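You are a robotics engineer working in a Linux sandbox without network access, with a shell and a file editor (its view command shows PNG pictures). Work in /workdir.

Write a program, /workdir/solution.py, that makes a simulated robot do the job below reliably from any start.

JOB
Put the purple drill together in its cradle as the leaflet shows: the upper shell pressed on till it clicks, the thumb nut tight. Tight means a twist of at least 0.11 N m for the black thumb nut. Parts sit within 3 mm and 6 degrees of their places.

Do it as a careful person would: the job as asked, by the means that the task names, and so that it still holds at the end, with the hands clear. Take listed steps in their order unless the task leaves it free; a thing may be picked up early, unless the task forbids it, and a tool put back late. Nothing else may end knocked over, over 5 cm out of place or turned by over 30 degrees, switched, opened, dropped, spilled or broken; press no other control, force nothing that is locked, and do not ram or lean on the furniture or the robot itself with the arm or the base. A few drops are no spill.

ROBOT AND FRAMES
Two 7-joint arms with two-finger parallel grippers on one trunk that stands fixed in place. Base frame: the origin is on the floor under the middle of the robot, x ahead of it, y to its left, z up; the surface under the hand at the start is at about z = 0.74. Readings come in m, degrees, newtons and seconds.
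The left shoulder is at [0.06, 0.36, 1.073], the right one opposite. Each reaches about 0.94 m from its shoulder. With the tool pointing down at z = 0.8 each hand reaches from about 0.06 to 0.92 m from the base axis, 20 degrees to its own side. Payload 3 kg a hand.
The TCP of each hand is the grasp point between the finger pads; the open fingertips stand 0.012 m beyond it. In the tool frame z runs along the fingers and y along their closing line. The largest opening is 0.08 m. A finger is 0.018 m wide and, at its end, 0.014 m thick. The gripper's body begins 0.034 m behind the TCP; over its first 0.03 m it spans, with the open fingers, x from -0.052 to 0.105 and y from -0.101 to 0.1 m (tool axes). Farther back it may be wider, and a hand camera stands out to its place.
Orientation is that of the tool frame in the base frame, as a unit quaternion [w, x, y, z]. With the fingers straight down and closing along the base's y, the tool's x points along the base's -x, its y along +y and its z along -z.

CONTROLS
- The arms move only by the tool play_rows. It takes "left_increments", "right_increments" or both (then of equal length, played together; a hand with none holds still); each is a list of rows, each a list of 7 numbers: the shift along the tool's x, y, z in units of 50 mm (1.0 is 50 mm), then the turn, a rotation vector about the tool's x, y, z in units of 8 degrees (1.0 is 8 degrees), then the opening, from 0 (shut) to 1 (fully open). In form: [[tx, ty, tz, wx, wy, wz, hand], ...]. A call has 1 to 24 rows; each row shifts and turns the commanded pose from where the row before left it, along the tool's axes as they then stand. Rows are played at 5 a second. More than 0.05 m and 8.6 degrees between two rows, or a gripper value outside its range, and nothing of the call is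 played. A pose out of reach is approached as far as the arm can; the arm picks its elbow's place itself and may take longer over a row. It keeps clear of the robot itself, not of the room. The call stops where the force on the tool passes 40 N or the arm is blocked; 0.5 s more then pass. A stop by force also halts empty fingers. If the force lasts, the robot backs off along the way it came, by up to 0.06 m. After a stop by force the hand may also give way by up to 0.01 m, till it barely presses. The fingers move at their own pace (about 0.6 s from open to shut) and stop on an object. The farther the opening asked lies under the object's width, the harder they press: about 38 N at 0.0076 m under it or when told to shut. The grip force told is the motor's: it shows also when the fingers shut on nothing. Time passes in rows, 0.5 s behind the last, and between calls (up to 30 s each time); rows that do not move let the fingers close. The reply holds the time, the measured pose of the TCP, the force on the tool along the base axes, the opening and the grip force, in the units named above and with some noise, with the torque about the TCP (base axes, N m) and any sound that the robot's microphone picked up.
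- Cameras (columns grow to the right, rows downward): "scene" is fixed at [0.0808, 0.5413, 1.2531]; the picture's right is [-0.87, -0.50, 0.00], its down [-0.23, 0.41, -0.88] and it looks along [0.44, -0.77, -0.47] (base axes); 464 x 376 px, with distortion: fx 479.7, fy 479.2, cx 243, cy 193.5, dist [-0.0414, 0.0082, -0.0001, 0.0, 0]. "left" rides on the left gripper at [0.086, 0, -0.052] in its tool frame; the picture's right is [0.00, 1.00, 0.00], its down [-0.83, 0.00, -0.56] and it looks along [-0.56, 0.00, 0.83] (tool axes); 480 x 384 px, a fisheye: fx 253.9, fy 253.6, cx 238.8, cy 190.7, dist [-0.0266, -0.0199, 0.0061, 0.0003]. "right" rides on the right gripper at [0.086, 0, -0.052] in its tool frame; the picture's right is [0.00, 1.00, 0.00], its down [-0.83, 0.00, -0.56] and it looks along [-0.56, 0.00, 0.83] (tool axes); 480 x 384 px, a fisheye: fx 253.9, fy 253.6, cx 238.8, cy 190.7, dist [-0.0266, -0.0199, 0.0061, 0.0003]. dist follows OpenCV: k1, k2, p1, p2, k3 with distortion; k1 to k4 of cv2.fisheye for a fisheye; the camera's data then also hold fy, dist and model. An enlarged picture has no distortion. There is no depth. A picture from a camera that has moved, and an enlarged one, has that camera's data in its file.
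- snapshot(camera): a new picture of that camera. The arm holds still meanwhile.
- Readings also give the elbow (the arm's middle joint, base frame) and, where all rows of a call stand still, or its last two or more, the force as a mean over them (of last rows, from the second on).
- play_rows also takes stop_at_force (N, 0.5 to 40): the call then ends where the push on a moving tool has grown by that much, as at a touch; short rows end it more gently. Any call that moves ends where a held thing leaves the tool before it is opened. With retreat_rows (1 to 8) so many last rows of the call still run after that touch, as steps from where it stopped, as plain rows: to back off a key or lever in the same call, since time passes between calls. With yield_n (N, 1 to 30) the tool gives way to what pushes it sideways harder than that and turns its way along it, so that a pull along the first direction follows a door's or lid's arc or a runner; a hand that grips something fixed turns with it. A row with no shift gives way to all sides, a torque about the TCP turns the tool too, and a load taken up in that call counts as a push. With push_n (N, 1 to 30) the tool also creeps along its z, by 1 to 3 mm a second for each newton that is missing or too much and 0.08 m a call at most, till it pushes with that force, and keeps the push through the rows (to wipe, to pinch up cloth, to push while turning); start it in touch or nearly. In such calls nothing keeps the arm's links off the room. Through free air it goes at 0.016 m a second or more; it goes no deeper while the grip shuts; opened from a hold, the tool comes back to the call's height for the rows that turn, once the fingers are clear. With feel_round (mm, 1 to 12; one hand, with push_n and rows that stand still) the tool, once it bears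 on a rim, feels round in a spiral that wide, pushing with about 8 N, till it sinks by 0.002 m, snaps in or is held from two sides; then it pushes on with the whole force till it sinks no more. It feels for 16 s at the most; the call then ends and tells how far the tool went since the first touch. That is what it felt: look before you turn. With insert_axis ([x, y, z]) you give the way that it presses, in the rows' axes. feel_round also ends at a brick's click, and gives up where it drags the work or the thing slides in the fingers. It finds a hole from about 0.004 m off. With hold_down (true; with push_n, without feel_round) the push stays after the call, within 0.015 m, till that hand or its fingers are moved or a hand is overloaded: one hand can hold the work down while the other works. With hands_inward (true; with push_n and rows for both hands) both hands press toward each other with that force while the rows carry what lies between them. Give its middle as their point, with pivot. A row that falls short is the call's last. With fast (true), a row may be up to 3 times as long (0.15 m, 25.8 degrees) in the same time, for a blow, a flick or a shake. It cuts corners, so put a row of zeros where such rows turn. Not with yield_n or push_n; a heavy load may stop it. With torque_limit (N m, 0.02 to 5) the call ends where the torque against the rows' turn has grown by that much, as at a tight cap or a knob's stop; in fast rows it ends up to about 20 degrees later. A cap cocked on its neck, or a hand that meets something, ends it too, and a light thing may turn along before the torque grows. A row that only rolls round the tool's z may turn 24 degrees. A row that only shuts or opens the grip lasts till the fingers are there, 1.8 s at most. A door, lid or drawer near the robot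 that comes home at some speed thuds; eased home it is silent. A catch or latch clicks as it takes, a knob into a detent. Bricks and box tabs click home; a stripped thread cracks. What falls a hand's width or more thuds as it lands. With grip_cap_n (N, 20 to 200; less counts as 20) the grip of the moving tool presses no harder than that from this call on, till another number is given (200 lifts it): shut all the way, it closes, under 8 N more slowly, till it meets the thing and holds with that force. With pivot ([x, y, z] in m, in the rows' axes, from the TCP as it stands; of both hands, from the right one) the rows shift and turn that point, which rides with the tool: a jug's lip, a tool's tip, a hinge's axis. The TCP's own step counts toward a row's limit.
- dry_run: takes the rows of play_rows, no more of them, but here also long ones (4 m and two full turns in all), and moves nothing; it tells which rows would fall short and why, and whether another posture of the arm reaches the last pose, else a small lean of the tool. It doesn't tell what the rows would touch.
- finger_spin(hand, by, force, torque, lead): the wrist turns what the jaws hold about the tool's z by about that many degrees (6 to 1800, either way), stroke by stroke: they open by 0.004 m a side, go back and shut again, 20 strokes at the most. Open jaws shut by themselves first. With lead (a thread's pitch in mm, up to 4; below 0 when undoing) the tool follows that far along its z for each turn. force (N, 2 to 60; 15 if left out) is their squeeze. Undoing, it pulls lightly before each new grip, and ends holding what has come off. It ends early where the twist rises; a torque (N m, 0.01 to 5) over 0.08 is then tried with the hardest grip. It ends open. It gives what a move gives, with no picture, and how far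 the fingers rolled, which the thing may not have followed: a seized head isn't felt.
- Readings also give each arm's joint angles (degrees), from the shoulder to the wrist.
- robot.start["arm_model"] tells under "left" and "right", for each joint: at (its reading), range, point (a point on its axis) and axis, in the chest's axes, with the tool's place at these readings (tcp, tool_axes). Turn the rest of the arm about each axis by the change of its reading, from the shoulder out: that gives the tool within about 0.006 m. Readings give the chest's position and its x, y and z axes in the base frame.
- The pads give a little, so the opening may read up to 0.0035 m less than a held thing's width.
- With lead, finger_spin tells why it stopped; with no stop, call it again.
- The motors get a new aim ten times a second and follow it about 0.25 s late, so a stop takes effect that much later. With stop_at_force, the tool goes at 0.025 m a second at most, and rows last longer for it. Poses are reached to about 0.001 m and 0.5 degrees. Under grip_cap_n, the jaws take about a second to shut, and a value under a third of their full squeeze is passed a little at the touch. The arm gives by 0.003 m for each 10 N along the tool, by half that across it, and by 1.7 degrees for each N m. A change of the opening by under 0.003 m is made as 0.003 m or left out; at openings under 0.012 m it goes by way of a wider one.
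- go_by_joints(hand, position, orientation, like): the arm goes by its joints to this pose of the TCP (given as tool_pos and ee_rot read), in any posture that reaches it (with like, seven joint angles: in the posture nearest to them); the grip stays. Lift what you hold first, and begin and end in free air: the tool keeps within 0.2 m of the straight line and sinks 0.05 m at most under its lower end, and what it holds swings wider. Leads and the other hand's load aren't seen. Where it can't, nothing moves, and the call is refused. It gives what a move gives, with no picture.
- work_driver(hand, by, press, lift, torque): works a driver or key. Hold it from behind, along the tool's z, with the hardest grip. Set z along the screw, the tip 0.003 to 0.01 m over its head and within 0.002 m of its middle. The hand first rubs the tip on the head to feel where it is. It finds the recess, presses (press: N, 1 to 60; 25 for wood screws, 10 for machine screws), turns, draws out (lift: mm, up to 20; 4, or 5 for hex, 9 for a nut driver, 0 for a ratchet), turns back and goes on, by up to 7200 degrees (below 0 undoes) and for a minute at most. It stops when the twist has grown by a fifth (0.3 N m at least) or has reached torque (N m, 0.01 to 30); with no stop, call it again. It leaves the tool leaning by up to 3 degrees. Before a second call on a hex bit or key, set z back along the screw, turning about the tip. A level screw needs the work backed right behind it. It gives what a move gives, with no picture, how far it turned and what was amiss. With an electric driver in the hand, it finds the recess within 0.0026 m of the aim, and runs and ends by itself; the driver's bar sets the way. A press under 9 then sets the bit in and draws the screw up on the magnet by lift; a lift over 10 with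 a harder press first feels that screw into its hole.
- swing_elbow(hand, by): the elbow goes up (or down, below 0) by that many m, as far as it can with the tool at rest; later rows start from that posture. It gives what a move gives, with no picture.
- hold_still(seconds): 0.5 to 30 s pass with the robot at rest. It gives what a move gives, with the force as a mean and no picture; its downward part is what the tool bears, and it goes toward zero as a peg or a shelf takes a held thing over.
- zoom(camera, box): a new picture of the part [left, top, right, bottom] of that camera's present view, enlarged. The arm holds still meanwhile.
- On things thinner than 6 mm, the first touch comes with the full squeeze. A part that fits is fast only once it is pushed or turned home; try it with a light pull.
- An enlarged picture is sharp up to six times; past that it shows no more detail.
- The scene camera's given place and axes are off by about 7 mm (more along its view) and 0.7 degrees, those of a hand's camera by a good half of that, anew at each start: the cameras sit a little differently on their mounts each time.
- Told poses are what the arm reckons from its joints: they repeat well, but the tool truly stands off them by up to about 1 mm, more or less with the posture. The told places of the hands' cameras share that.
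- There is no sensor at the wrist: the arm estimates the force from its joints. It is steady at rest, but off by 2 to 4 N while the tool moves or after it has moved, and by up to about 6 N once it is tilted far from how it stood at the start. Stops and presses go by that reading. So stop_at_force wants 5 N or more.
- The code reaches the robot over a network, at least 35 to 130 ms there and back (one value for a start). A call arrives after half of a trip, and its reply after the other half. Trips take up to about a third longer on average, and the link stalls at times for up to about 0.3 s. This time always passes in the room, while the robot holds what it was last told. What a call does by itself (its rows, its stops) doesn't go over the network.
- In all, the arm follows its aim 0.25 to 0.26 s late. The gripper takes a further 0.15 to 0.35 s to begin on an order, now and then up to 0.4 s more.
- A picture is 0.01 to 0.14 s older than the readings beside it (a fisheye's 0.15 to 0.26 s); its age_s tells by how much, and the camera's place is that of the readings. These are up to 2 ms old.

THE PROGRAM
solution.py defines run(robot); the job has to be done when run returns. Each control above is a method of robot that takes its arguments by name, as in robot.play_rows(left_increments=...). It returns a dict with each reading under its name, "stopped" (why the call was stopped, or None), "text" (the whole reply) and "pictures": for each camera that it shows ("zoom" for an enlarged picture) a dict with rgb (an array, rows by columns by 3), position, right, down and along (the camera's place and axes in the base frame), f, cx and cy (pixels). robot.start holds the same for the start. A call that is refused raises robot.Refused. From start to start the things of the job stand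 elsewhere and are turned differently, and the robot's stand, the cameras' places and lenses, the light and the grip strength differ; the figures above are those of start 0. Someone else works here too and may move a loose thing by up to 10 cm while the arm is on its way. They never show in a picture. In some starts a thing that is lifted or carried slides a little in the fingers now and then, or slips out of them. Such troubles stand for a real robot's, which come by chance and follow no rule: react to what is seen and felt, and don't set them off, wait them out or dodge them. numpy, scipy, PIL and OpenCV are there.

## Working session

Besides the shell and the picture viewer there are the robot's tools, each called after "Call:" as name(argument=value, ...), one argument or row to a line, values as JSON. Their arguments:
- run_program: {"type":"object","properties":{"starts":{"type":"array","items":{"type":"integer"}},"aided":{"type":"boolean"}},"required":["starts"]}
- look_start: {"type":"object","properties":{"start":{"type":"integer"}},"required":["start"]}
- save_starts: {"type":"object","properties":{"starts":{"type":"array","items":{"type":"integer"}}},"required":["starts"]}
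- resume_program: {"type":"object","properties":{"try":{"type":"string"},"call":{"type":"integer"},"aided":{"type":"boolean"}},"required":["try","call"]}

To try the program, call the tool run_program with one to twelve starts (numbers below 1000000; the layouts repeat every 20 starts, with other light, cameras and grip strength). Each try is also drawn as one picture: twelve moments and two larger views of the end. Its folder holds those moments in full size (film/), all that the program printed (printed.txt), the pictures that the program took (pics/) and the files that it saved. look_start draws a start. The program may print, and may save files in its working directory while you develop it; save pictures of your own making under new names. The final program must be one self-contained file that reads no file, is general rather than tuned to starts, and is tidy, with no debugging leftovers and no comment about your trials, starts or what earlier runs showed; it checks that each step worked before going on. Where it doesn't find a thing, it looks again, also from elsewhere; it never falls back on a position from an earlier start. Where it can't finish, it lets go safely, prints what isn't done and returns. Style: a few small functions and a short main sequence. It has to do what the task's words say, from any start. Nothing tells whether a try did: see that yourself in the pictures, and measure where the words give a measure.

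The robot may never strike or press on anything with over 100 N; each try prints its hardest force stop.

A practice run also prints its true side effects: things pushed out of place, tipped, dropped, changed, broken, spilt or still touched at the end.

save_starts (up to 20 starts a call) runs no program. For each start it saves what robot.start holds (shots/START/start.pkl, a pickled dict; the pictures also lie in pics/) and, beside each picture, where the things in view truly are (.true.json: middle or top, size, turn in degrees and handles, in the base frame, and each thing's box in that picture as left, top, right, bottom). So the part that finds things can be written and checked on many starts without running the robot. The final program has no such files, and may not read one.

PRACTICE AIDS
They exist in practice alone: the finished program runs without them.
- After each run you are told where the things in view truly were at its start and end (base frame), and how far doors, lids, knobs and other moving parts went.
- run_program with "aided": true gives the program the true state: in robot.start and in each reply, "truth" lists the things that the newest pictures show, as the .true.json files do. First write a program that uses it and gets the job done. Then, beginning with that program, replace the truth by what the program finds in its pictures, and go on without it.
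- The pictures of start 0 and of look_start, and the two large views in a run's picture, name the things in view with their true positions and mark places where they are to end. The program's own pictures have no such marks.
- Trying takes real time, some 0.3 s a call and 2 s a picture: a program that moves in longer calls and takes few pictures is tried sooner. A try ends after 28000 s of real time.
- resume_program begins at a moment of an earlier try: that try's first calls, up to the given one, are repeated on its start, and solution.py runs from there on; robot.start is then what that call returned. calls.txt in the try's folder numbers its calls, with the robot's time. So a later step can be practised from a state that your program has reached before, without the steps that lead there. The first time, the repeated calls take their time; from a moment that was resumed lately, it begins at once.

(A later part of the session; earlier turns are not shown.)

```bash
cd /workdir && ls && wc -l src/*.py && cat mk && cat src/a_geometry.py src/b_models.py
```

```text
base.py
dev.py
ex1.py
fm.py
lg
lg2
lg3
m1.py
m2.py
m3.py
m4.py
m5.py
m6.py
mk
mkdata.py
mont.py
off.py
opt.py
orb.py
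pic.py
pics
rp.py
runs
shots
sm
solution.py
src
src_bak1
src_bak2
src_bak3
src_bak4
src_bak5
start0
sub.py
t1.py
t10.py
t11.py
t12.py
t13.py
t14.py
t15.py
t16.py
t17.py
t18.py
t19.py
t2.py
t20.py
t21.py
t22.py
t23.py
t24.py
t25.py
t26.py
t27.py
t28.py
t29.py
t3.py
t30.py
t31.py
t32.py
t33.py
t34.py
t35.py
t36.py
t37.py
t38.py
t39.py
t4.py
t40.py
t41.py
t42.py
t5.py
t6.py
t7.py
t8.py
t9.py
tmp
  211 src/a_geometry.py
  159 src/b_models.py
  307 src/c_vision.py
  178 src/d_arm.py
  515 src/e_bench.py
  298 src/f_job.py
  132 src/z_dev.py
 1800 total
#!/bin/bash
cd /workdir; cat src/[a-f]_*.py src/z_dev.py $1 > solution.py; python -c "import ast;ast.parse(open('solution.py').read())"
"""Put the purple drill together in its cradle.

Lengths are in mm and angles in degrees. A pose is a 4 x 4 matrix in the base frame.
Every part has a small 3-D model. It is found by its colours, measured by fitting the
model's edges to enlarged hand-camera pictures, and measured again in the fingers.
"""
from dataclasses import dataclass, replace
from functools import cache
from itertools import product

import cv2
import numpy as np
from numpy.linalg import inv, norm
from scipy.linalg import block_diag
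from scipy.ndimage import maximum_filter
from scipy.optimize import least_squares
from scipy.spatial import ConvexHull, KDTree
from scipy.spatial.transform import Rotation


class Mishap(Exception):
    """A step went wrong and may be tried again."""


# ---------------------------------------------------------------- geometry

def frame(x=0, y=0, z=0, rx=0, ry=0, rz=0):
    """The pose with this shift and this rotation vector."""
    pose = np.eye(4)
    pose[:3, :3] = cv2.Rodrigues(np.radians([rx, ry, rz], dtype=float))[0]
    pose[:3, 3] = x, y, z
    return pose


def unframe(pose):
    return np.r_[pose[:3, 3], Rotation.from_matrix(pose[:3, :3]).as_rotvec(degrees=True)]


def moved(pose, points):
    return points @ pose[:3, :3].T + pose[:3, 3]


def raised(pose, height):
    return frame(z=height) @ pose


def apart(a, b):
    """Distance and angle between two poses."""
    step = unframe(inv(a) @ b)
    return norm(step[:3]), norm(step[3:])


def tilt_of(pose):
    return np.degrees(np.arccos(np.clip(pose[2, 2], -1, 1)))


def box(x0, x1, y0, y1, z0, z1):
    return np.array(list(product((x0, x1), (y0, y1), (z0, z1))), float)


def ring(x, y, z, radius, start=0, end=360):
    a = np.radians(np.linspace(start, end, round((end - start) / 9) + 1))
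    return np.c_[x + radius * np.cos(a), y + radius * np.sin(a), np.full(len(a), z)]


def rod(x0, x1, radius, end_radius=None):
    """A cylinder or cone along x."""
    return np.vstack([ring(0, 0, x0, radius), ring(0, 0, x1, end_radius or radius)])[:, [2, 0, 1]]


def post(x, y, radius, z0, z1):
    return np.vstack([ring(x, y, z0, radius), ring(x, y, z1, radius)])


def prism(corners, z0, z1):
    return np.array([(x, y, z) for x, y in corners for z in (z0, z1)], float)


def slab(x0, x1, y0, y1, z0, z1, radius):
    """A box with round upright corners."""
    return np.vstack([post(x, y, radius, z0, z1)
                      for x in (x0 + radius, x1 - radius) for y in (y0 + radius, y1 - radius)])


def line(z, *corners):
    return np.array([(x, y, z) for x, y in corners], float)


def rectangle(x0, x1, y0, y1, z):
    return line(z, (x0, y0), (x1, y0), (x1, y1), (x0, y1), (x0, y0))


def skin(solid, step=3):
    """Points all over the surface of a convex solid."""
    points = []
    for a, b, c in solid[ConvexHull(solid).simplices]:
        n = int(max(norm(a - b), norm(b - c), norm(c - a)) / step) + 1
        i, j = np.triu_indices(n + 1)
        points.append(a + np.outer(j / n, b - a) + np.outer(i / n, c - b))
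    points = np.vstack(points)
    return points[np.unique(np.round(points / (0.5 * step)), axis=0, return_index=True)[1]]


class Solid:
    """A coloured convex body: its corners, its faces (outward normal and offset) and a ball around it."""

    def __init__(self, colour, corners, faces=None):
        self.colour, self.corners = colour, corners
        self.faces = np.unique(ConvexHull(corners).equations.round(5), axis=0) if faces is None else faces
        self.centre = corners.mean(0)
        self.radius = norm(corners - self.centre, axis=1).max()

    def at(self, pose):
        return Solid(self.colour, moved(pose, self.corners), self.faces @ inv(pose))


def hidden(points, eye, solids):
    """Which points lie behind one of these solids, seen from eye."""
    covered = np.zeros(len(points), bool)
    rays = (points - eye) / norm(points - eye, axis=1, keepdims=True)
    for solid in solids:
        way = solid.centre - eye
        near = np.flatnonzero(way @ way - (rays @ way) ** 2 < solid.radius ** 2)
        normals, offsets = solid.faces[:, :3], solid.faces[:, 3] + 0.05
        here, there = points[near] @ normals.T + offsets, normals @ eye + offsets
        cut = here / (here - there + 1e-12)
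        enter = np.where((here > 0) & (there < 0), cut, 0).max(1)
        leave = np.where((here < 0) & (there > 0), cut, 1).min(1)
        covered[near] |= (enter < leave) & ~((here > 0) & (there > 0)).any(1)
    return covered


def hull_edges(solid):
    """Each edge of a convex solid with the normals of the two faces that meet there."""
    hull = ConvexHull(solid)
    normals = hull.equations[:, :3]
    for face, k in product(range(len(normals)), range(3)):
        other = hull.neighbors[face, k]
        if other > face and normals[face] @ normals[other] < 0.9999:
            yield *solid[np.delete(hull.simplices[face], k)], normals[face], normals[other]


class Shape:
    """Coloured convex solids. Those in `crisp` show their edges, rounded by a radius; so do the lines in `marks`."""

    def __init__(self, crisp=(), soft=(), marks=()):
        self.solids = [Solid(*solid[:2]) for solid in (*soft, *crisp)]
        self.colours = sorted({solid.colour for solid in self.solids})
        self.corners = np.vstack([solid.corners for solid in self.solids])
        self.length = np.ptp(self.corners, axis=0).max()
        self.skin = np.vstack([skin(solid.corners) for solid in self.solids])
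        edges = [(*edge, edge[2] @ edge[3] < 0.9, radius) for _, solid, radius in crisp for edge in hull_edges(solid)]
        for mark in marks:
            facing = np.array([0, 0, np.copysign(1, mark[0, 2])])
            edges += [(a, b, facing, facing, True, 0) for a, b in zip(mark, mark[1:])]
        samples = []
        for a, b, *rest in edges:
            length = norm(b - a)
            margin, n = (max(1, rest[-1]) / length if length > 6 else 0), max(1, int(length / 1.2))
            samples += [(a + (b - a) * (margin + (1 - 2 * margin) * (i + 0.5) / n), (b - a) / length, *rest)
                        for i in range(n)]
        self.points, self.tangents, self.one, self.other, self.sharp, self.radii = map(np.array, zip(*samples))

    def edges_from(self, eye):
        """The edge points that can be seen from eye, and their directions."""
        one, other = (((eye - self.points) * normal).sum(1) > 0 for normal in (self.one, self.other))
        shown = np.flatnonzero((one != other) | (one & self.sharp))
        shown = shown[~hidden(self.points[shown], eye, self.solids)]
        points, tangents, out = self.points[shown], self.tangents[shown], (self.one + self.other)[shown]
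        across = np.cross(tangents, points - eye)
        bulge = np.where((one != other)[shown, None], across * (across * out).sum(1, keepdims=True), out)
        inward = 2 * out / (out ** 2).sum(1, keepdims=True)
        return points + self.radii[shown, None] * (bulge / norm(bulge, axis=1, keepdims=True) - inward), tangents

    def at(self, pose):
        return [solid.at(pose) for solid in self.solids]

    def bottom(self, pose):
        return moved(pose, self.corners)[:, 2].min()


def extents(pose, boxes):
    """The least and the greatest x, y, z of each box (x0, x1, y0, y1, z0, z1 about pose)."""
    middle = moved(pose, (boxes[:, 1::2] + boxes[:, ::2]) / 2)
    half = (boxes[:, 1::2] - boxes[:, ::2]) / 2 @ np.abs(pose[:3, :3]).T
    return middle - half, middle + half


def within(points, low, high):
    return points.take(np.flatnonzero(cv2.inRange(points[None], low, high)), axis=0) if len(points) else points


def clearance(pose, boxes, points, most=12.5):
    """The least distance from the boxes about pose to the points; below 0 inside."""
    lows, highs = extents(pose, boxes)
    points = within(points, lows.min(0) - most, highs.max(0) + most)
    for limits, low, high in zip(boxes, lows, highs):
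        near = (within(points, low - most, high + most) - pose[:3, 3]) @ pose[:3, :3]
        if len(near):
            outside = np.maximum(limits[::2] - near, near - limits[1::2])
            most = min(most, (norm(np.maximum(outside, 0), axis=1) + np.minimum(outside.max(1), 0)).min())
        if most < 0:
            break
    return most


def thinned(points, cell=(2, 2, 7)):
    """The highest of these points in each little cell."""
    points = points[np.argsort(-points[:, 2])]
    return points[np.unique(np.floor(points / cell) @ [1e8, 1e4, 1], return_index=True)[1]]


# ---------------------------------------------------------------- the drill
# The lower shell's frame lies in its top face, x toward the chuck and y toward the head.

SHELL_HEIGHT = 39
STUD = (-46, -78.5)
HEAD = slab(-69, 69, 40.5, 98.5, 0, 1, 6)[:, :2]
FOOT = slab(-62, 47, -98.5, -58.5, 0, 1, 6)[:, :2]
NECK = [(-30, 41), (20, 41), (20, 3), (9, -11), (-30, 18)]
HANDLE = [(-30, 18), (10, -5), (2.5, -59), (-44, -59)]

LOWER_SHELL = Shape(
    crisp=[('grey', post(*STUD, 2.45, 0, 48.5), 0)],
    soft=[('wood', slab(-90.5, 90, 19, 120, -38, -9, 28)), ('wood', box(70, 114, 28, 111, -38, -9)),
          ('wood', slab(-83, 68.5, -120, -37, -38, -9, 24)),
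          ('wood', prism([(-51, 22), (41, 22), (41, -5), (27, -40), (-61, -40)], -38, -9)),
          *[('purple', prism(outline, -9, 0)) for outline in (HEAD, FOOT, NECK, HANDLE)]],
    marks=[line(0, (4.6, 63), (4.6, 50.9), (-60.6, 50.9), (-60.6, 88.1), (4.6, 88.1), (4.6, 76)),
           line(0, (7.9, 63), (7.9, 46.9), (61.6, 46.9), (61.6, 57)),
           line(0, (7.9, 76), (7.9, 92.1), (61.6, 92.1), (61.6, 82)),
           rectangle(-11.6, 13.6, 34.4, 44.6, 0), rectangle(-29.6, -6.4, -53.1, -11.9, 0),
           line(0, (9.6, 31.1), (-19.6, 31.1), (-19.6, -2.1), (9.6, -2.1), (9.6, 6)),
           line(0, (-26, -92.1), (-31.6, -92.1), (-31.6, -70.9), (7.6, -70.9), (7.6, -92.1), (2, -92.1)),
           line(0, (39.6, -68.9), (22.4, -68.9), (22.4, -88.1), (39.6, -88.1)),
           line(0, (-54, 98.5), (62, 98.5)), line(0, (-69, 56), (-69, 84)),
           line(0, (69, 46), (69, 57)), line(0, (69, 82), (69, 92)),
           line(0, (30, 40.5), (62, 40.5)), line(0, (-54, 40.5), (-38, 40.5)),
           line(0, (12, -58.5), (40, -58.5)), line(0, (-62, -92), (-62, -65)),
           line(0, (-54, -98.5), (-27, -98.5)), line(0, (3, -98.5), (40, -98.5)),
           line(0, (47, -72), (47, -64)), line(0, (47, -93), (47, -85))])

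GEARBOX = Shape(crisp=[
    ('grey', box(-68.5, -62.5, -22, -5.4, -22, 22), 0.5), ('grey', box(-68.5, -62.5, 5.4, 22, -22, 22), 0.5),
    ('grey', box(-62.5, -56.5, -22, 22, -22, 22), 0.5), ('grey', rod(-56.5, -16.2, 22), 0.6),
    ('grey', rod(-30.4, -26.3, 22.2), 0), ('grey', rod(-16.2, -6.4, 11), 0), ('black', rod(-6.4, 15.7, 21.3), 0),
    ('black', rod(19.6, 51.6, 19.2), 0), ('grey', np.vstack([rod(51.6, 60, 19, 17.4), rod(60, 68.6, 17.4, 11.5)]), 0)])

MOTOR = Shape(crisp=[
    ('black', rod(-35.8, -31.2, 16.1), 0.5), ('steel', rod(-31.2, 24, 18), 0.9), ('steel', rod(-15, 11.1, 18.3), 0),
    ('black', box(24, 28, -18, 18, -18, 18), 1), ('yellow', rod(28, 35.1, 3.9), 0)],
    marks=[rectangle(-27.9, -20.9, -4, 4, 18.1)])

TRIGGER = Shape(crisp=[('black', box(-14, 14, -16, 16, -12, 12), 1.1), ('red', box(13, 38.6, -8.2, 13.1, -6.4, 6.4), 1.4)],
                soft=[('grey', box(-10, 10, -11, 11, 11.8, 11.9))], marks=[rectangle(-10, 10, -11, 11, 12.2)])

SLIDER_BARS = [('red', box(-7, 7, -4.45, 4.45, -27, 27), 1.9), ('red', box(-12, 12, -4.5, 4.5, -5, 5), 1.1)]
STAND_BLOCK = ('wood', slab(-25, 25, -20, 20, -29, -5, 4), 0)
SLIDER, STAND, SLIDER_IN_STAND = Shape(SLIDER_BARS), Shape([STAND_BLOCK]), Shape([STAND_BLOCK, *SLIDER_BARS])

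BOARD = Shape(crisp=[('green', box(-11, 11, -20, 20, -11, 3), 0.7),
                     *[('grey', box(-10, 10, 4.5 * k - 1, 4.5 * k + 1, 2.8, 11), 0) for k in range(-4, 5)]])

LIGHT = Shape(crisp=[('grey', box(-8, 8, -9, 9, -10, 10), 0.8), ('yellow', box(7, 18, -5, 5, -4.8, 4.8), 1.7)])

CONTACTS = Shape(crisp=[('blue', box(-19, 19, -10, 10, -11, 11), 1),
                        *[('yellow', box(x - 0.9, x + 0.9, -25, -10, -5, 5), 0) for x in (-10, 10)]])

INLAY = np.vstack([ring(-8.5, -4.5, 21.1, 8.5, -16, 164), ring(-20.5, -46.5, 21.1, 8.5, 164, 344)])
UPPER_SHELL = Shape(
    crisp=[('purple', post(-27, -78.5, 2.5, 21, 28.3), 0)],
    soft=[*[('purple', np.vstack([prism(outline, 0, top - 8),
                                  prism(0.86 * (outline - np.mean(outline, 0)) + np.mean(outline, 0), top - 1, top)]))
            for outline, top in ((HEAD, 26.6), (FOOT, 20.8), (np.array(NECK), 20.8), (np.array(HANDLE), 20.8))],
          ('black', box(0, 50, 64.5, 78.5, 26, 27)), ('black', prism(INLAY[:, :2], 20, 21))],
    marks=[rectangle(0, 50, 64.45, 78.55, 27.15), ring(*STUD, 21.05, 3.36), np.vstack([INLAY, INLAY[:1]]),
           np.array([(-6.65, 34.35, 23.7), (8.65, 34.35, 23.7), (8.65, 44.65, 26.75), (-6.65, 44.65, 26.75),
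                     (-6.65, 34.35, 23.7)]),
           *[rectangle(x, x + 2.5, y - 4, y + 4, 27) for x in range(-49, -24, 6) for y in (61.5, 77.5)]])

HOLDER = Shape(crisp=[('orange', slab(-32, 32, -9, 9, -6, 6, 5), 0)],
               marks=[*(ring(x, 0, z, 3.2) for x in (-23, -4) for z in (-6, 6)),
                      line(7.5, (26, -0.55), (19.4, -1.9), (4, -1.9), (4, 1.9), (19.4, 1.9), (26, 0.55))])

NUT = Shape(crisp=[('black', post(0, 0, 10.95, -3.6, 9), 0), ('black', post(0, 0, 5.5, -9, -3.6), 0)],
            marks=[ring(0, 0, 9, 3.65), ring(0, 0, -9, 3.65)])


@dataclass
class Grip:
    """The fingers close along the part's y, turned by yaw, and reach past point by one of the depths.

    If need be they may stand to the side by up to slide. On a round grip they may roll about point.
    """
    point: tuple
    yaw: float
    width: float
    depths: tuple
    cost: float = 0
    slide: float = 0
    round: bool = False


@dataclass(eq=False)
class Part:
    """A part, its seat in the lower shell's frame, and where it is now.

    It goes into its seat from the height entry, and may be let go up to drop above it.
    Till it is pressed or screwed home, it stands proud by so much.
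    It looks the same after each of its turns about z, and after each of its flips about x and y.
    While it is upset, it may lie anyhow and its pose is only a guess.
    """
    name: str
    shape: Shape
    seat: tuple
    entry: float
    drop: float
    grips: list
    turns: tuple = (0,)
    flips: tuple = ()
    proud: float = 0
    pose: np.ndarray = None
    upset: bool = False
    seated: bool = False
    tried_grips: tuple = ()

    def likenesses(self):
        return [frame(0, 0, 0, *flip) @ frame(rz=turn) for flip in ((0, 0), *self.flips) for turn in self.turns]

    def rests(self):
        """The different ways in which the part can lie on a level of height 0, the upright one first."""
        found = []
        for rx, ry in (0, 0), (180, 0), (90, 0), (-90, 0), (0, 90), (0, -90):
            rest = frame(rx=rx, ry=ry)
            known = any((rest @ same)[2, :3] @ other[2, :3] > 0.9 for same in self.likenesses() for other in found)
            if not known and np.ptp(moved(rest, self.shape.corners)[:, 2]) < 75:
                found.append(raised(rest, -self.shape.bottom(rest)))
        return found


def drill_parts():
    """The parts in the leaflet's order."""
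    return [
        Part('gearbox', GEARBOX, (77, 69.5, 0), 22, 14,
             [Grip((4.5, 0, 0), 0, 43, (6, 4), 0, round=True), Grip((31, 0, 0), 0, 38, (6, 4), 12, round=True),
              Grip((-42, 0, 0), 0, 44, (6, 4), 16, round=True)], flips=((180, 0),)),
        Part('motor', MOTOR, (-24, 69.5, 0), 26, 17,
             [Grip((-2, 0, 0), 0, 36.2, (5.5, 4), 0, 14, round=True), Grip((-0.4, 0, 10), 90, 71, (18,), 30)],
             flips=((90, 0), (180, 0), (-90, 0))),
        Part('trigger switch', TRIGGER, (-5, 14.5, 0), 12, 5,
             [Grip((0, 0, 12), 0, 32, (10.5, 8), 0, 12), Grip((26, 2.5, 6), 0, 21.3, (10,), 20),
              Grip((12.5, 2.5, 12), 90, 53, (17,), 20, 8)]),
        Part('direction slider', SLIDER, (1, 39.5, 0), 27, 4,
             [Grip((0, y, 27), 90, 14, (13, 10), 0) for y in (-3, 3)]
             + [Grip((x, 0, 27), 0, 9.2, (7,), 15) for x in (-3, 3)], (0, 180), ((180, 0),)),
        Part('speed board', BOARD, (-18, -32.5, 0), 11, 4,
             [Grip((0, 0, 11), 90, 20, (7,), 0, 16), Grip((0, 0, 11), 0, 40, (17, 14), 10, 12)], (0, 180)),
        Part('work light', LIGHT, (31, -78.5, 0), 10, 4,
             [Grip((0, 0, 9.8), 0, 18.2, (8.5,), 0, 11), Grip((5, 0, 9.8), 90, 26, (15, 12), 15, 9)], flips=((180, 0),)),
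        Part('contact block', CONTACTS, (-12, -81.5, 0), 11, 4,
             [Grip((0, 0, 10.7), 0, 20.2, (5,), 0, 18), Grip((0, 0, 10.7), 90, 38, (17, 12), 10, 12)], flips=((0, 180),)),
        Part('upper shell', UPPER_SHELL, (0, 0, 0), 49, 0,
             [Grip((-14.5, -20, 20), 81, 44, (17,)), Grip((-17.5, -38, 20), 81, 45, (17,), 8),
              Grip((28, -78.5, 20), 0, 40, (17,), 30), Grip((-48, 69.5, 20), 0, 58, (17,), 30),
              Grip((42, 69.5, 20), 0, 58, (17,), 30)], proud=3),
        Part('bit holder', HOLDER, (-23, -78.5, 27.1), 28, 3,
             [Grip((x, 0, 6), 0, 18, (10, 7), abs(x - 6) / 3, 8) for x in (6, 20, -12)]
             + [Grip((0, 0, 6), 90, 64, (10,), 15, 6)]),
        Part('thumb nut', NUT, (*STUD, 42.8), 15.5, 7,
             [Grip((0, 0, 9), yaw, 22, (10,), 0, 4) for yaw in range(0, 180, 15)], tuple(range(0, 360, 15)), proud=6)]
```

```bash
cd /workdir && cat src/c_vision.py
```

```text
# ---------------------------------------------------------------- pictures

# Each colour is a stretch in log(red / green), log(blue / green), counted from the mat's colour.
COLOURS = {'mat': ((0, 0), (0.02, 0.01), 0.05), 'green': ((-0.15, -0.13), (-0.9, -0.5), 0.08),
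           'grey': ((0.19, 0.16), (0.13, 0.1), 0.05), 'black': ((0.2, 0.14), (0.13, 0.07), 0.05),
           'red': ((0.62, 0.1), (1.35, -0.1), 0.14), 'blue': ((-0.02, 0.42), (-0.5, 0.6), 0.11),
           'yellow': ((0.18, -0.17), (0.35, -1.5), 0.11), 'orange': ((0.36, -0.15), (0.75, -0.8), 0.11),
           'purple': ((0.28, 0.33), (0.45, 0.6), 0.06), 'wood': ((0.33, -0.14), (0.6, -0.27), 0.08),
           'steel': ((0.17, 0.16), (0.19, -0.01), 0.06)}
CELL = 2
ON_TABLE = (4, 4, 0.2, 0.1, 0.1, 5)
ANY_HEIGHT = (4, 4, 4, 1, 1, 5)
IN_HAND = (3, 0.5, 3, 1, 6, 1)


def camera_pose(picture):
    axes = np.array([picture[key] for key in ('right', 'down', 'along')]).T
    return frame(*1000 * np.array(picture['position']), *Rotation.from_matrix(axes).as_rotvec(degrees=True))


def sample(image, pixels):
    pixels = pixels.astype(np.float32)
    return cv2.remap(image, pixels[..., 0], pixels[..., 1], cv2.INTER_LINEAR, borderMode=cv2.BORDER_REPLICATE)


class View:
    """An enlarged picture of a hand camera."""

    def __init__(self, arm, picture):
        self.arm, self.told = arm, raised(camera_pose(picture), -arm.height_error)
        self.f, self.middle = picture['f'], np.array([picture['cx'], picture['cy']])
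        self.image = cv2.GaussianBlur(picture['rgb'].astype(np.float32), (0, 0), 0.7)
        self.size = np.array(self.image.shape[1::-1])
        self.tool = self.told @ inv(arm.mount)
        level = np.log(self.image[::6, ::6] + 8).reshape(-1, 3)
        self.mat = np.median(level, axis=0) if arm.mat is None else arm.mat
        alike = np.ptp(level - self.mat, axis=1) < 0.08
        if alike.mean() > 0.1:
            self.mat = arm.mat = np.median(level[alike], axis=0)
        self.fingers = arm.blinds(self.tool)

    @property
    def pose(self):
        return self.told @ self.arm.camera_error

    def pixels(self, points):
        seen = moved(inv(self.pose), points)
        return seen[..., :2] / np.maximum(seen[..., 2:], 1) * self.f + self.middle

    def inside(self, pixels, margin=4):
        return ((pixels > margin) & (pixels < self.size - margin)).all(-1)


def find_edges(image, pixels, normals, width):
    """How far along its normal each pixel lies from the likeliest edge, and how clear that edge is."""
    steps = np.arange(-np.ceil(3 * width) - 2, np.ceil(3 * width) + 2.1, 0.5)
    across = pixels[:, None] + steps[:, None] * normals[:, None]
    profile = sum(sample(image, across + k * normals[:, None, ::-1] * [1, -1]) for k in (-1.5, 0, 1.5)) / 3
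    slope = norm(profile[:, 3:] - profile[:, :-3], axis=2)
    before, peak, after, steps = slope[:, :-2], slope[:, 1:-1], slope[:, 2:], steps[1:-4] + 0.75
    faint = 300 * np.clip(profile[:, 2:-3].mean(2) / 120, 0.2, 1)
    merit = ((peak >= after) & (peak > before)) * peak ** 2 / (peak ** 2 + faint) * np.exp(-0.5 * (steps / width) ** 2)
    best = np.arange(len(pixels)), merit.argmax(1)
    bend = np.minimum(before[best] - 2 * peak[best] + after[best], -1e-6)
    return steps[best[1]] + np.clip(0.25 * (before[best] - after[best]) / bend, -0.5, 0.5), merit[best]


def edges_in(view, shape, pose, others):
    """The shape's edge points that this view shows, and their directions."""
    eye = view.pose[:3, 3]
    points, tangents = shape.edges_from(moved(inv(pose), eye))
    placed = moved(pose, points)
    shown = view.inside(view.pixels(placed)) & ~hidden(placed, eye, [*others, *view.fingers])
    return points[shown], tangents[shown]


def edge_equations(view, points, tangents, pose, width):
    """What the edges in a view say about a small move of the shape, and of the camera."""
    pixels = view.pixels(moved(pose, points))
    normals = (view.pixels(moved(pose, points + 0.1 * tangents)) - pixels)[:, ::-1] * [1, -1]
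    normals /= norm(normals, axis=1, keepdims=True) + 1e-12
    to_camera = inv(view.pose) @ pose
    seen = moved(to_camera, points)
    scale = view.f / seen[:, 2:]
    offsets, merit = find_edges(view.image, pixels, normals, max(1.0, width * np.median(scale)))
    pull = scale * np.c_[normals, -(normals * seen[:, :2]).sum(1) / seen[:, 2]]
    own = pull @ to_camera[:3, :3]
    rows = np.c_[own, np.radians(np.cross(points, own)), -pull, -np.radians(np.cross(seen, pull))]
    return rows, offsets, merit


def fit(shape, pose, views, slack, others=(), width=2.0, calibrate=False, axes=None):
    """The pose at which the shape's edges lie on those in the views, and how well they do (0 to 1).

    slack says how far the given pose may be off along and about the axes (the base's, if none are given),
    width how far to look for an edge. With calibrate, the camera's place on the hand is corrected too.
    """
    turn = (pose if axes is None else inv(axes) @ pose)[:3, :3]
    prior = block_diag(turn, turn, np.eye(6)) / np.r_[slack, [4, 4, 4, 0.5, 0.5, 0.5] if calibrate else [1e-6] * 6][:, None]
    total = np.zeros(12)
    for widths in np.geomspace(width, 0.4, 6), (0.3, 0.25, 0.25):
        edges = [(view, *edges_in(view, shape, pose, others)) for view in views]
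        edges = [shown for shown in edges if len(shown[1]) > 15]
        if not edges:
            return pose, 0.0
        for width in widths:
            rows, offsets, merit = map(np.concatenate, zip(*(edge_equations(*e, pose, width) for e in edges)))
            trust = np.sqrt(merit) / 3
            step = np.linalg.lstsq(np.r_[rows * trust[:, None], prior],
                                   np.r_[offsets * trust, -prior @ total], rcond=None)[0]
            total += step
            pose = pose @ frame(*step[:6])
            if calibrate:
                views[0].arm.camera_error = views[0].arm.camera_error @ frame(*step[6:])
    return pose, merit.sum() / (len(merit) + 5)


def likeliest(shape, poses, view, others, step, count=6):
    """The first of the poses, and those at which the shape's edges meet most edges in the view."""
    points, tangents = edges_in(view, shape, poses[0], others)
    if len(points) < 15:
        return poses[:1]
    points, tangents = (values[::len(points) // 200 + 1] for values in (points, tangents))
    scale = step * view.f / norm(moved(inv(view.pose) @ poses[0], points), axis=1).mean()
    smooth = cv2.GaussianBlur(view.image, (0, 0), 0.25 * scale)
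    pixels, ahead = (view.pixels(np.array([moved(pose, points + k * tangents) for pose in poses])) for k in (0, 0.1))
    normals = (ahead - pixels)[..., ::-1] * [1, -1]
    normals *= 0.4 * scale / (norm(normals, axis=2, keepdims=True) + 1e-12)
    contrast = norm(sample(smooth, pixels + normals) - sample(smooth, pixels - normals), axis=2)
    scores, found = (contrast / (contrast + 30)).mean(1), [0]
    for _ in range(count):
        scores[np.abs(pixels - pixels[found[-1]]).max((1, 2)) < 1.5 * scale] = 0
        found.append(scores.argmax())
    return [poses[k] for k in found]


def best_fit(shape, poses, view, slack, others=(), step=1, axes=None):
    """The best fit from any of the poses, which lie about step apart; the first of them is the expected one."""
    fits = [fit(shape, start, [view], slack, others, 0.8 * step, axes=axes)
            for start in likeliest(shape, poses, view, others, step)]
    return max(fits, key=lambda found: found[1] + 0.02 * (found is fits[0]))


def colour_maps(image, mat):
    """For each colour, how well each pixel matches it (0 to 1)."""
    level = np.log(image + 8) - mat
    tint, light = level[..., ::2] - level[..., 1:2], level.mean(-1)
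    maps = {}
    for name, (a, b, spread) in COLOURS.items():
        a, way = np.float32(a), np.float32(np.subtract(b, a))
        off = tint - a - np.clip((tint - a) @ way / (way @ way), 0, 1)[..., None] * way
        maps[name] = np.exp(-0.5 * (off ** 2).sum(-1) / (spread * np.clip(0.5 - light, 1, 2)) ** 2)
    maps['mat'] *= np.clip(3 * light + 3.7, 0, 1)
    maps['grey'] *= np.clip(1.5 * light + 1, 0.2, 1)
    maps['black'] *= np.clip(0.7 - 2 * light, 0.1, 1)
    maps['grey'] = np.maximum(maps['grey'], (image.min(-1) > 215) & (image.max(-1) > 245))
    maps['steel'] = np.maximum(maps['steel'], maps['grey'])
    maps['green'] = np.max([maps['green'], 0.5 * maps['grey'], 0.5 * maps['black']], axis=0)
    return maps


class Chart:
    """The colours of a view, laid out on a level grid a little over the table."""

    def __init__(self, view, table):
        self.view, self.eye, self.height = view, view.pose[:3, 3], table + 12
        rays = np.c_[(box(0, view.size[0], 0, view.size[1], 0, 0)[:, :2] - view.middle) / view.f, np.ones(8)]
        rays = rays @ view.pose[:3, :3].T
        rim = self.eye[:2] + rays[:, :2] / np.maximum(-rays[:, 2:], 0.3) * (self.eye[2] - self.height)
        self.origin = rim.min(0)
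        self.size = tuple(np.int32(np.ptp(rim, axis=0) / CELL)[::-1])
        pixels = view.pixels(self.places(np.dstack(np.indices(self.size)[::-1])))
        self.seen = view.inside(pixels, 1) & ~self.cover(view.fingers)
        self.colours = colour_maps(sample(view.image, pixels), view.mat)

    def places(self, cells):
        return np.insert(self.origin + CELL * cells, 2, self.height, axis=-1)

    def cells(self, points):
        stretch = (self.eye[2] - self.height) / np.maximum(self.eye[2] - points[..., 2:], 5)
        return (self.eye[:2] + (points - self.eye)[..., :2] * stretch - self.origin) / CELL

    def cover(self, solids):
        """Where these solids stand in the view."""
        canvas = np.zeros(self.size, np.uint8)
        for solid in solids:
            cv2.fillConvexPoly(canvas, cv2.convexHull(np.int32(self.cells(solid.corners).round())), 1)
        return canvas > 0

    def stencil(self, shape, pose):
        """Where each colour of the shape would show, and the mat around it; also the corner cell of that."""
        solids = sorted(shape.at(pose), key=lambda solid: -norm(solid.centre - self.eye))
        cells = self.cells(moved(pose, shape.corners))
        corner = np.int32(cells.min(0)) - 4
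        canvas = np.zeros(np.int32(cells.max(0) - corner + 6)[::-1], np.uint8)
        for solid in solids:
            cv2.fillConvexPoly(canvas, cv2.convexHull(np.int32((self.cells(solid.corners) - corner).round())),
                               1 + shape.colours.index(solid.colour))
        masks = {colour: canvas == k for k, colour in enumerate(shape.colours, 1) if (canvas == k).any()}
        masks['mat'] = (cv2.dilate(canvas, np.ones((5, 5))) > 0) & (canvas == 0)
        return masks, corner

    def evidence(self, shape, others):
        """The colour maps for this shape, without what the other things account for, and undecided where they hide it."""
        open_view, unexplained = self.seen & ~self.cover(others), np.float32(self.seen)
        for solid in sorted(others, key=lambda solid: solid.centre[2]):
            covered = self.seen & self.cover([solid])
            unexplained[covered] = np.maximum(0, 1 - 2 * self.colours[solid.colour][covered])
        maps = {colour: np.maximum(unexplained * self.colours[colour], 0.25 * ~open_view) for colour in shape.colours}
        maps['mat'] = np.where(open_view, self.colours['mat'], 0.6)
        return {colour: np.float32(image) for colour, image in maps.items()}

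    def match(self, shape, pose, maps, reach):
        """How well the colours fit, for each shift of the pose by up to reach cells."""
        masks, corner = self.stencil(shape, pose)
        size = np.add(masks['mat'].shape[::-1], 2 * reach)
        total = weights = 0
        for colour, mask in masks.items():
            patch = cv2.warpAffine(maps[colour], np.c_[np.eye(2), reach - corner], tuple(size),
                                   flags=cv2.INTER_NEAREST, borderValue=0.6 if colour == 'mat' else 0.25)
            weight = np.sqrt(mask.sum())
            total += weight * np.log(0.1 + cv2.matchTemplate(patch, np.float32(mask / mask.sum()), cv2.TM_CCORR))
            weights += weight
        return np.exp(total / weights) - 0.1

    def candidates(self, shape, rest, maps):
        """The likeliest poses of the shape, going by its colours, when it lies as rest does."""
        if any((maps[colour] > 0.4).sum() < 3 for colour in shape.colours if colour not in ('grey', 'yellow')):
            return
        middle, reach = self.origin + CELL * np.array(self.size[::-1]) / 2, max(self.size) // 2
        rough = np.max([self.match(shape, frame(*middle, rz=yaw) @ rest, maps, reach)
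                        for yaw in range(0, 360, 20)], axis=0)
        for _ in range(3):
            _, best, _, cell = cv2.minMaxLoc(rough)
            if best < 0.38:
                return
            cv2.circle(rough, cell, int(0.5 * shape.length / CELL), 0, -1)
            spot, found = middle + CELL * (np.array(cell) - reach), []
            for yaw in range(0, 360, 8):
                _, merit, _, shift = cv2.minMaxLoc(self.match(shape, frame(*spot, rz=yaw) @ rest, maps, 9))
                found.append((merit, frame(*spot + CELL * (np.array(shift) - 9), rz=yaw) @ rest))
            merits = np.array([merit for merit, _ in found])
            peaks = (merits == maximum_filter(merits, 5, mode='wrap')) & (merits > max(0.45, 0.85 * merits.max()))
            yield from (found[k][1] for k in np.argsort(-merits * peaks)[:4] if peaks[k])


def search(shape, rests, charts, others, guesses=(), slack=ON_TABLE):
    """The matches for the shape in these charts, the best first: each a merit (0 to 1) and a pose."""
    matches = []
    for chart in charts:
        maps = chart.evidence(shape, others)
        for pose in [*guesses, *(pose for rest in rests for pose in chart.candidates(shape, rest, maps))]:
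            pose, edges = fit(shape, pose, [chart.view], slack, others, width=2.5)
            matches.append((edges * chart.match(shape, pose, maps, 1).max(), pose))
    return sorted((match for match in matches if match[0] > 0.2), key=lambda match: -match[0])


def at_any_height(rests):
    """These ways of lying on the table, and the same on the open and on the shut drill."""
    return [raised(rest, rise) for rest in rests for rise in (0, 37, 62)]


def recognise(shape, rests, charts, others, guesses=()):
    """The poses that fit a shape which may lie anyhow, the best first. The first chart is from above, the others at a slant."""
    views, starts, found = [chart.view for chart in charts], list(guesses), []
    for rest in rests:
        for _, pose in search(shape, at_any_height([rest]), charts[:1], others, slack=ANY_HEIGHT)[:4]:
            ray = charts[0].eye - pose[:3, 3]
            along = [frame(*ray / ray[2] * rise) @ pose for rise in sorted(range(-24, 25), key=abs)]
            starts += likeliest(shape, along, views[1], others, 2, count=2)
    for start in starts:
        pose, merit = fit(shape, start, views, (4, 4, 4, 10, 10, 10), others, width=2.5)
        if merit > 0.38:
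            edges = sum(len(edges_in(view, shape, pose, others)[0]) for view in views)
            found.append((np.sqrt(edges) * (merit - 0.33), pose))
    return [pose for _, pose in sorted(found, key=lambda match: -match[0])]


def seen_shift(shape, a, b, view, others):
    """How far the shape's edges move across the view between two poses."""
    points, tangents = edges_in(view, shape, a, others)
    if not len(points):
        return 0
    across = np.cross(tangents @ a[:3, :3].T, moved(a, points) - view.pose[:3, 3])
    return np.percentile(np.abs(((moved(b, points) - moved(a, points)) * across).sum(1)) / norm(across, axis=1), 90)


def clutter(charts, known, table, behind):
    """Points on what stands on the mat besides the known solids. Paper beyond x = behind is a leaning leaflet."""
    grid = np.dstack([*np.mgrid[200:1100:5, -800:700:5], np.full((180, 300), table + 12)]).astype(float)
    seen, busy, paper = np.zeros((3, 180, 300))
    for chart in charts:
        bare = np.maximum(chart.colours['mat'], chart.colours['green'] > 0.55) > 0.1
        bare |= cv2.dilate(np.uint8(chart.cover(known)), np.ones((11, 11))) > 0
        layers = np.float32(np.dstack([chart.seen, ~bare, chart.colours['grey']]) * chart.seen[..., None])
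        layers = sample(np.pad(layers, ((1, 1), (1, 1), (0, 0))), chart.cells(grid) + 1)
        seen, busy, paper = seen + layers[..., 0], busy + layers[..., 1], paper + layers[..., 2]
    busy = cv2.morphologyEx(np.uint8((seen > 0.9) & (busy > 0.8 * seen)), cv2.MORPH_OPEN, np.ones((3, 3))) > 0
    paper = (busy & (cv2.blur(busy * paper / (seen + 1e-9), (21, 9)) > 0.27) & (grid[..., 0] > behind))
    depth = 5 * np.cumsum(np.cumsum(paper, axis=0) > 0, axis=0)
    busy |= (depth > 0) & (depth < 200)
    grid[..., 2] = table + np.where(depth > 0, np.minimum(1.95 * depth, 270), 72)
    walls = grid[busy & (cv2.erode(np.uint8(busy), np.ones((3, 3))) == 0)]
    points = np.vstack([grid[::2, ::2][busy[::2, ::2]], *(walls - [0, 0, drop] for drop in range(0, 270, 20))])
    return points[points[:, 2] > table]
```

```bash
cd /workdir && cat src/d_arm.py
```

```text
# ---------------------------------------------------------------- arms

DOWN = frame(ry=180)


def tool_pose(position, yaw, lean=(0, 0)):
    """The tool pointing down, turned by yaw, then leant about the base's x and y."""
    return frame(*position, *lean) @ frame(rz=yaw) @ DOWN


def lean_of(pose):
    axis = np.cross([0, 0, -1], pose[:3, 2])[:2]
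    return axis / (norm(axis) + 1e-12) * np.degrees(np.arccos(np.clip(-pose[2, 2], -1, 1)))


@cache
def hand_boxes(opening):
    """The hand as boxes in the tool frame: x0, x1, y0, y1, z0, z1."""
    finger = np.array([(-9, 9, 0, 14.5, -8, 12), (-10, 10, 8, 21, -13, -5), (-11, 11, 8, 27, -34, -13)])
    finger = finger + np.array([0, 0, 1, 1, 0, 0]) * opening / 2
    body = [(-24, 24, -104, 104, -64, -34), (-33, 33, -104, 104, -100, -52), (-53, -29, -18, 18, -72, -38),
            (66, 106, -17, 17, -75, -34), (25, 80, -8, 8, -100, -55), (-75, 75, -105, 105, -140, -100),
            (-60, 60, -60, 60, -300, -140)]
    return np.vstack([finger, finger[:, [0, 1, 3, 2, 4, 5]] * [1, 1, -1, -1, 1, 1], body])


class Arm:
    """One arm with its gripper and its camera."""

    def __init__(self, robot, side):
        self.robot, self.side = robot, side
        self.sign = 1 if side == 'left' else -1
        start = robot.start
        self.shoulder = 1000 * np.add(start['chest position'], start['arm_model'][side]['point'][0])
        self.heard_click, self.height_error = False, 0
        self.note(start)
        self.aim, self.grip = self.pose, 80
        self.lens = start['pictures'][side]
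        self.mounts = [inv(self.pose) @ camera_pose(self.lens)]
        self.camera_error = np.eye(4)
        self.mat = self.shell = self.load = self.held = self.seemed = self.plainness = self.width = None

    def note(self, reply):
        w, x, y, z = reply[self.side + '_ee_rot']
        self.pose = frame(*1000 * np.array(reply[self.side + '_tool_pos']) - [0, 0, self.height_error],
                          *Rotation.from_quat([x, y, z, w]).as_rotvec(degrees=True))
        self.opening = 1000 * reply[self.side + '_opening']
        self.heard_click |= 'snap' in reply['text']
        self.reply = reply
        return reply

    def agree_with(self, other):
        """From now on reckon heights as the other arm does."""
        error = (self.shell - other.shell)[2, 3]
        self.pose, self.aim, self.shell = (raised(pose, -error) for pose in (self.pose, self.aim, self.shell))
        self.height_error += error

    @property
    def mount(self):
        """Where the robot says that the camera sits on the tool."""
        return frame(*np.median([unframe(mount) for mount in self.mounts], axis=0))

    def blinds(self, pose):
        """The parts of the hand that stand in its camera's view."""
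        return [Solid('black', box(*limits)).at(pose) for limits in hand_boxes(self.opening)[:7]]

    def stretch(self, pose):
        """The distance from the shoulder to the wrist."""
        joint = moved(pose, np.array([0, 0, -207])) - self.shoulder
        along = joint @ pose[:3, 2]
        return np.hypot(along, np.sqrt(joint @ joint - along ** 2) - 88)

    def spare_reach(self, pose):
        return min(719 - self.stretch(pose), self.stretch(pose) - 230)

    def wrist_yaw(self, pose):
        """The tool's yaw, unwound as the wrist holds it, and how far that is from the wrist's middle."""
        out = pose[:3, 3] - self.shoulder
        middle = np.degrees(np.arctan2(out[1], out[0])) - 45 * self.sign
        yaw = unframe(frame(0, 0, 0, *-lean_of(pose)) @ pose @ DOWN)[5]
        off = (yaw - middle + 180) % 360 - 180
        return middle + off, abs(off)

    def reaches(self, pose):
        return self.spare_reach(pose) > 8 and self.wrist_yaw(pose)[1] < 157

    def drawn_in(self, pose, spare=25):
        """The pose, brought nearer to the shoulder if it is too far out, or away if it is too near."""
        way = (self.shoulder - pose[:3, 3])[:2] * np.sign(self.stretch(pose) - 470)
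        for _ in range(200):
            if self.spare_reach(pose) >= spare:
                break
            pose = frame(*2 * way / norm(way)) @ pose
        return pose

    def line(self, start, goal, step):
        """Evenly spaced poses from start to goal that keep the wrist within its range."""
        a, b = (np.r_[pose[:3, 3], self.wrist_yaw(pose)[0], lean_of(pose)] for pose in (start, goal))
        n = int(max(norm(b[:3] - a[:3]) / step, (abs(b[3] - a[3]) + norm(b[4:] - a[4:])) / 7.5)) + 1
        return [tool_pose(v[:3], v[3], v[4:]) for v in np.linspace(a, b, n + 1)[1:]]

    def play(self, poses, **options):
        """Lead the tool through the poses. Returns why it was stopped, or None."""
        rows = []
        for pose in poses:
            rows.append([*map(float, unframe(inv(self.aim) @ pose) / [50, 50, 50, 8, 8, 8]), self.grip / 80])
            self.aim = pose
        for i in range(0, len(rows), 24):
            reply = self.note(self.robot.play_rows(**{self.side + '_increments': rows[i:i + 24]}, **options))
            if reply['stopped']:
                self.aim = self.pose
                return reply['stopped']
        slack = unframe(inv(self.aim) @ self.pose)
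        self.aim = self.aim @ frame(*slack * (0.3 if np.abs(slack).max() < 4 else 1))
        return None

    def move(self, goal, step=40, **options):
        return self.play(self.line(self.aim, goal, step), **options)

    def feel(self, goal, step, force):
        """Move gently till a touch. The force is a rough estimate, so a touch counts only if it comes twice."""
        return all(self.move(goal, step, stop_at_force=force) for _ in range(2))

    def go(self, stops):
        """Move through free air by way of these poses."""
        stopped = self.play([self.drawn_in(pose, 5)
                             for a, b in zip([self.aim, *stops], stops) for pose in self.line(a, b, 32)])
        if stopped:
            raise Mishap(f'the {self.side} arm was stopped: {stopped}')

    def settle(self, goal, points=np.zeros((1, 3)), tolerance=0.4):
        """Repeat a move until these points, which ride with the tool, are level with their goal."""
        for _ in range(12):
            self.go([goal])
            if np.abs(moved(self.pose, points) - moved(goal, points))[:, :2].max() < tolerance:
                return

    def raise_elbow(self):
        """Keep the elbow up. Returns False if the shoulder has wound itself the wrong way round."""
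        self.note(self.robot.swing_elbow(hand=self.side, by=0.3))
        angles = self.reply[self.side + '_joint angles']
        return abs(angles[2]) < 75

    def unwind(self):
        """Take up the present pose again, in a posture like the one at the start."""
        position, orientation = (list(self.reply[self.side + key]) for key in ('_tool_pos', '_ee_rot'))
        self.note(self.robot.go_by_joints(hand=self.side, position=position, orientation=orientation,
                                          like=self.robot.start[self.side + '_joint angles']))
        self.aim = self.pose

        self.grip = float(np.clip(opening, 0, 80))
        self.play([self.aim])

    def rest(self, seconds=0.5):
        return self.note(self.robot.hold_still(seconds=seconds))

    def look(self, points, margin=8):
        """An enlarged picture of the place where these points are."""
        self.rest()
        lens, (height, width) = self.lens, self.lens['rgb'].shape[:2]
        camera = self.pose @ self.mount @ self.camera_error
        behind = hidden(points, camera[:3, 3], self.blinds(self.pose)[-1:])
        seen = moved(inv(camera), points if behind.all() else points[~behind])
        side = norm(seen[:, :2], axis=1, keepdims=True) + 1e-9
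        angle = np.minimum(np.arctan2(side, seen[:, 2:]), 1)
        angle *= np.polyval([*lens['dist'][::-1], 1], angle ** 2)
        pixels = seen[:, :2] / side * angle * lens['f'] + [lens['cx'], lens['cy']]
        middle = np.clip((pixels.min(0) + pixels.max(0)) / 2, 30, [width - 30, height - 30])
        half = np.maximum(np.ptp(pixels, axis=0) / 2 + margin, 30)
        corners = np.clip([middle - half, middle + half], 0, [width, height])
        picture = self.robot.zoom(camera=self.side, box=[int(v) for v in corners.ravel()])['pictures']['zoom']
        view = View(self, picture)
        if self.shell is None:
            self.mounts.append(inv(self.pose) @ view.told)
        return view
```

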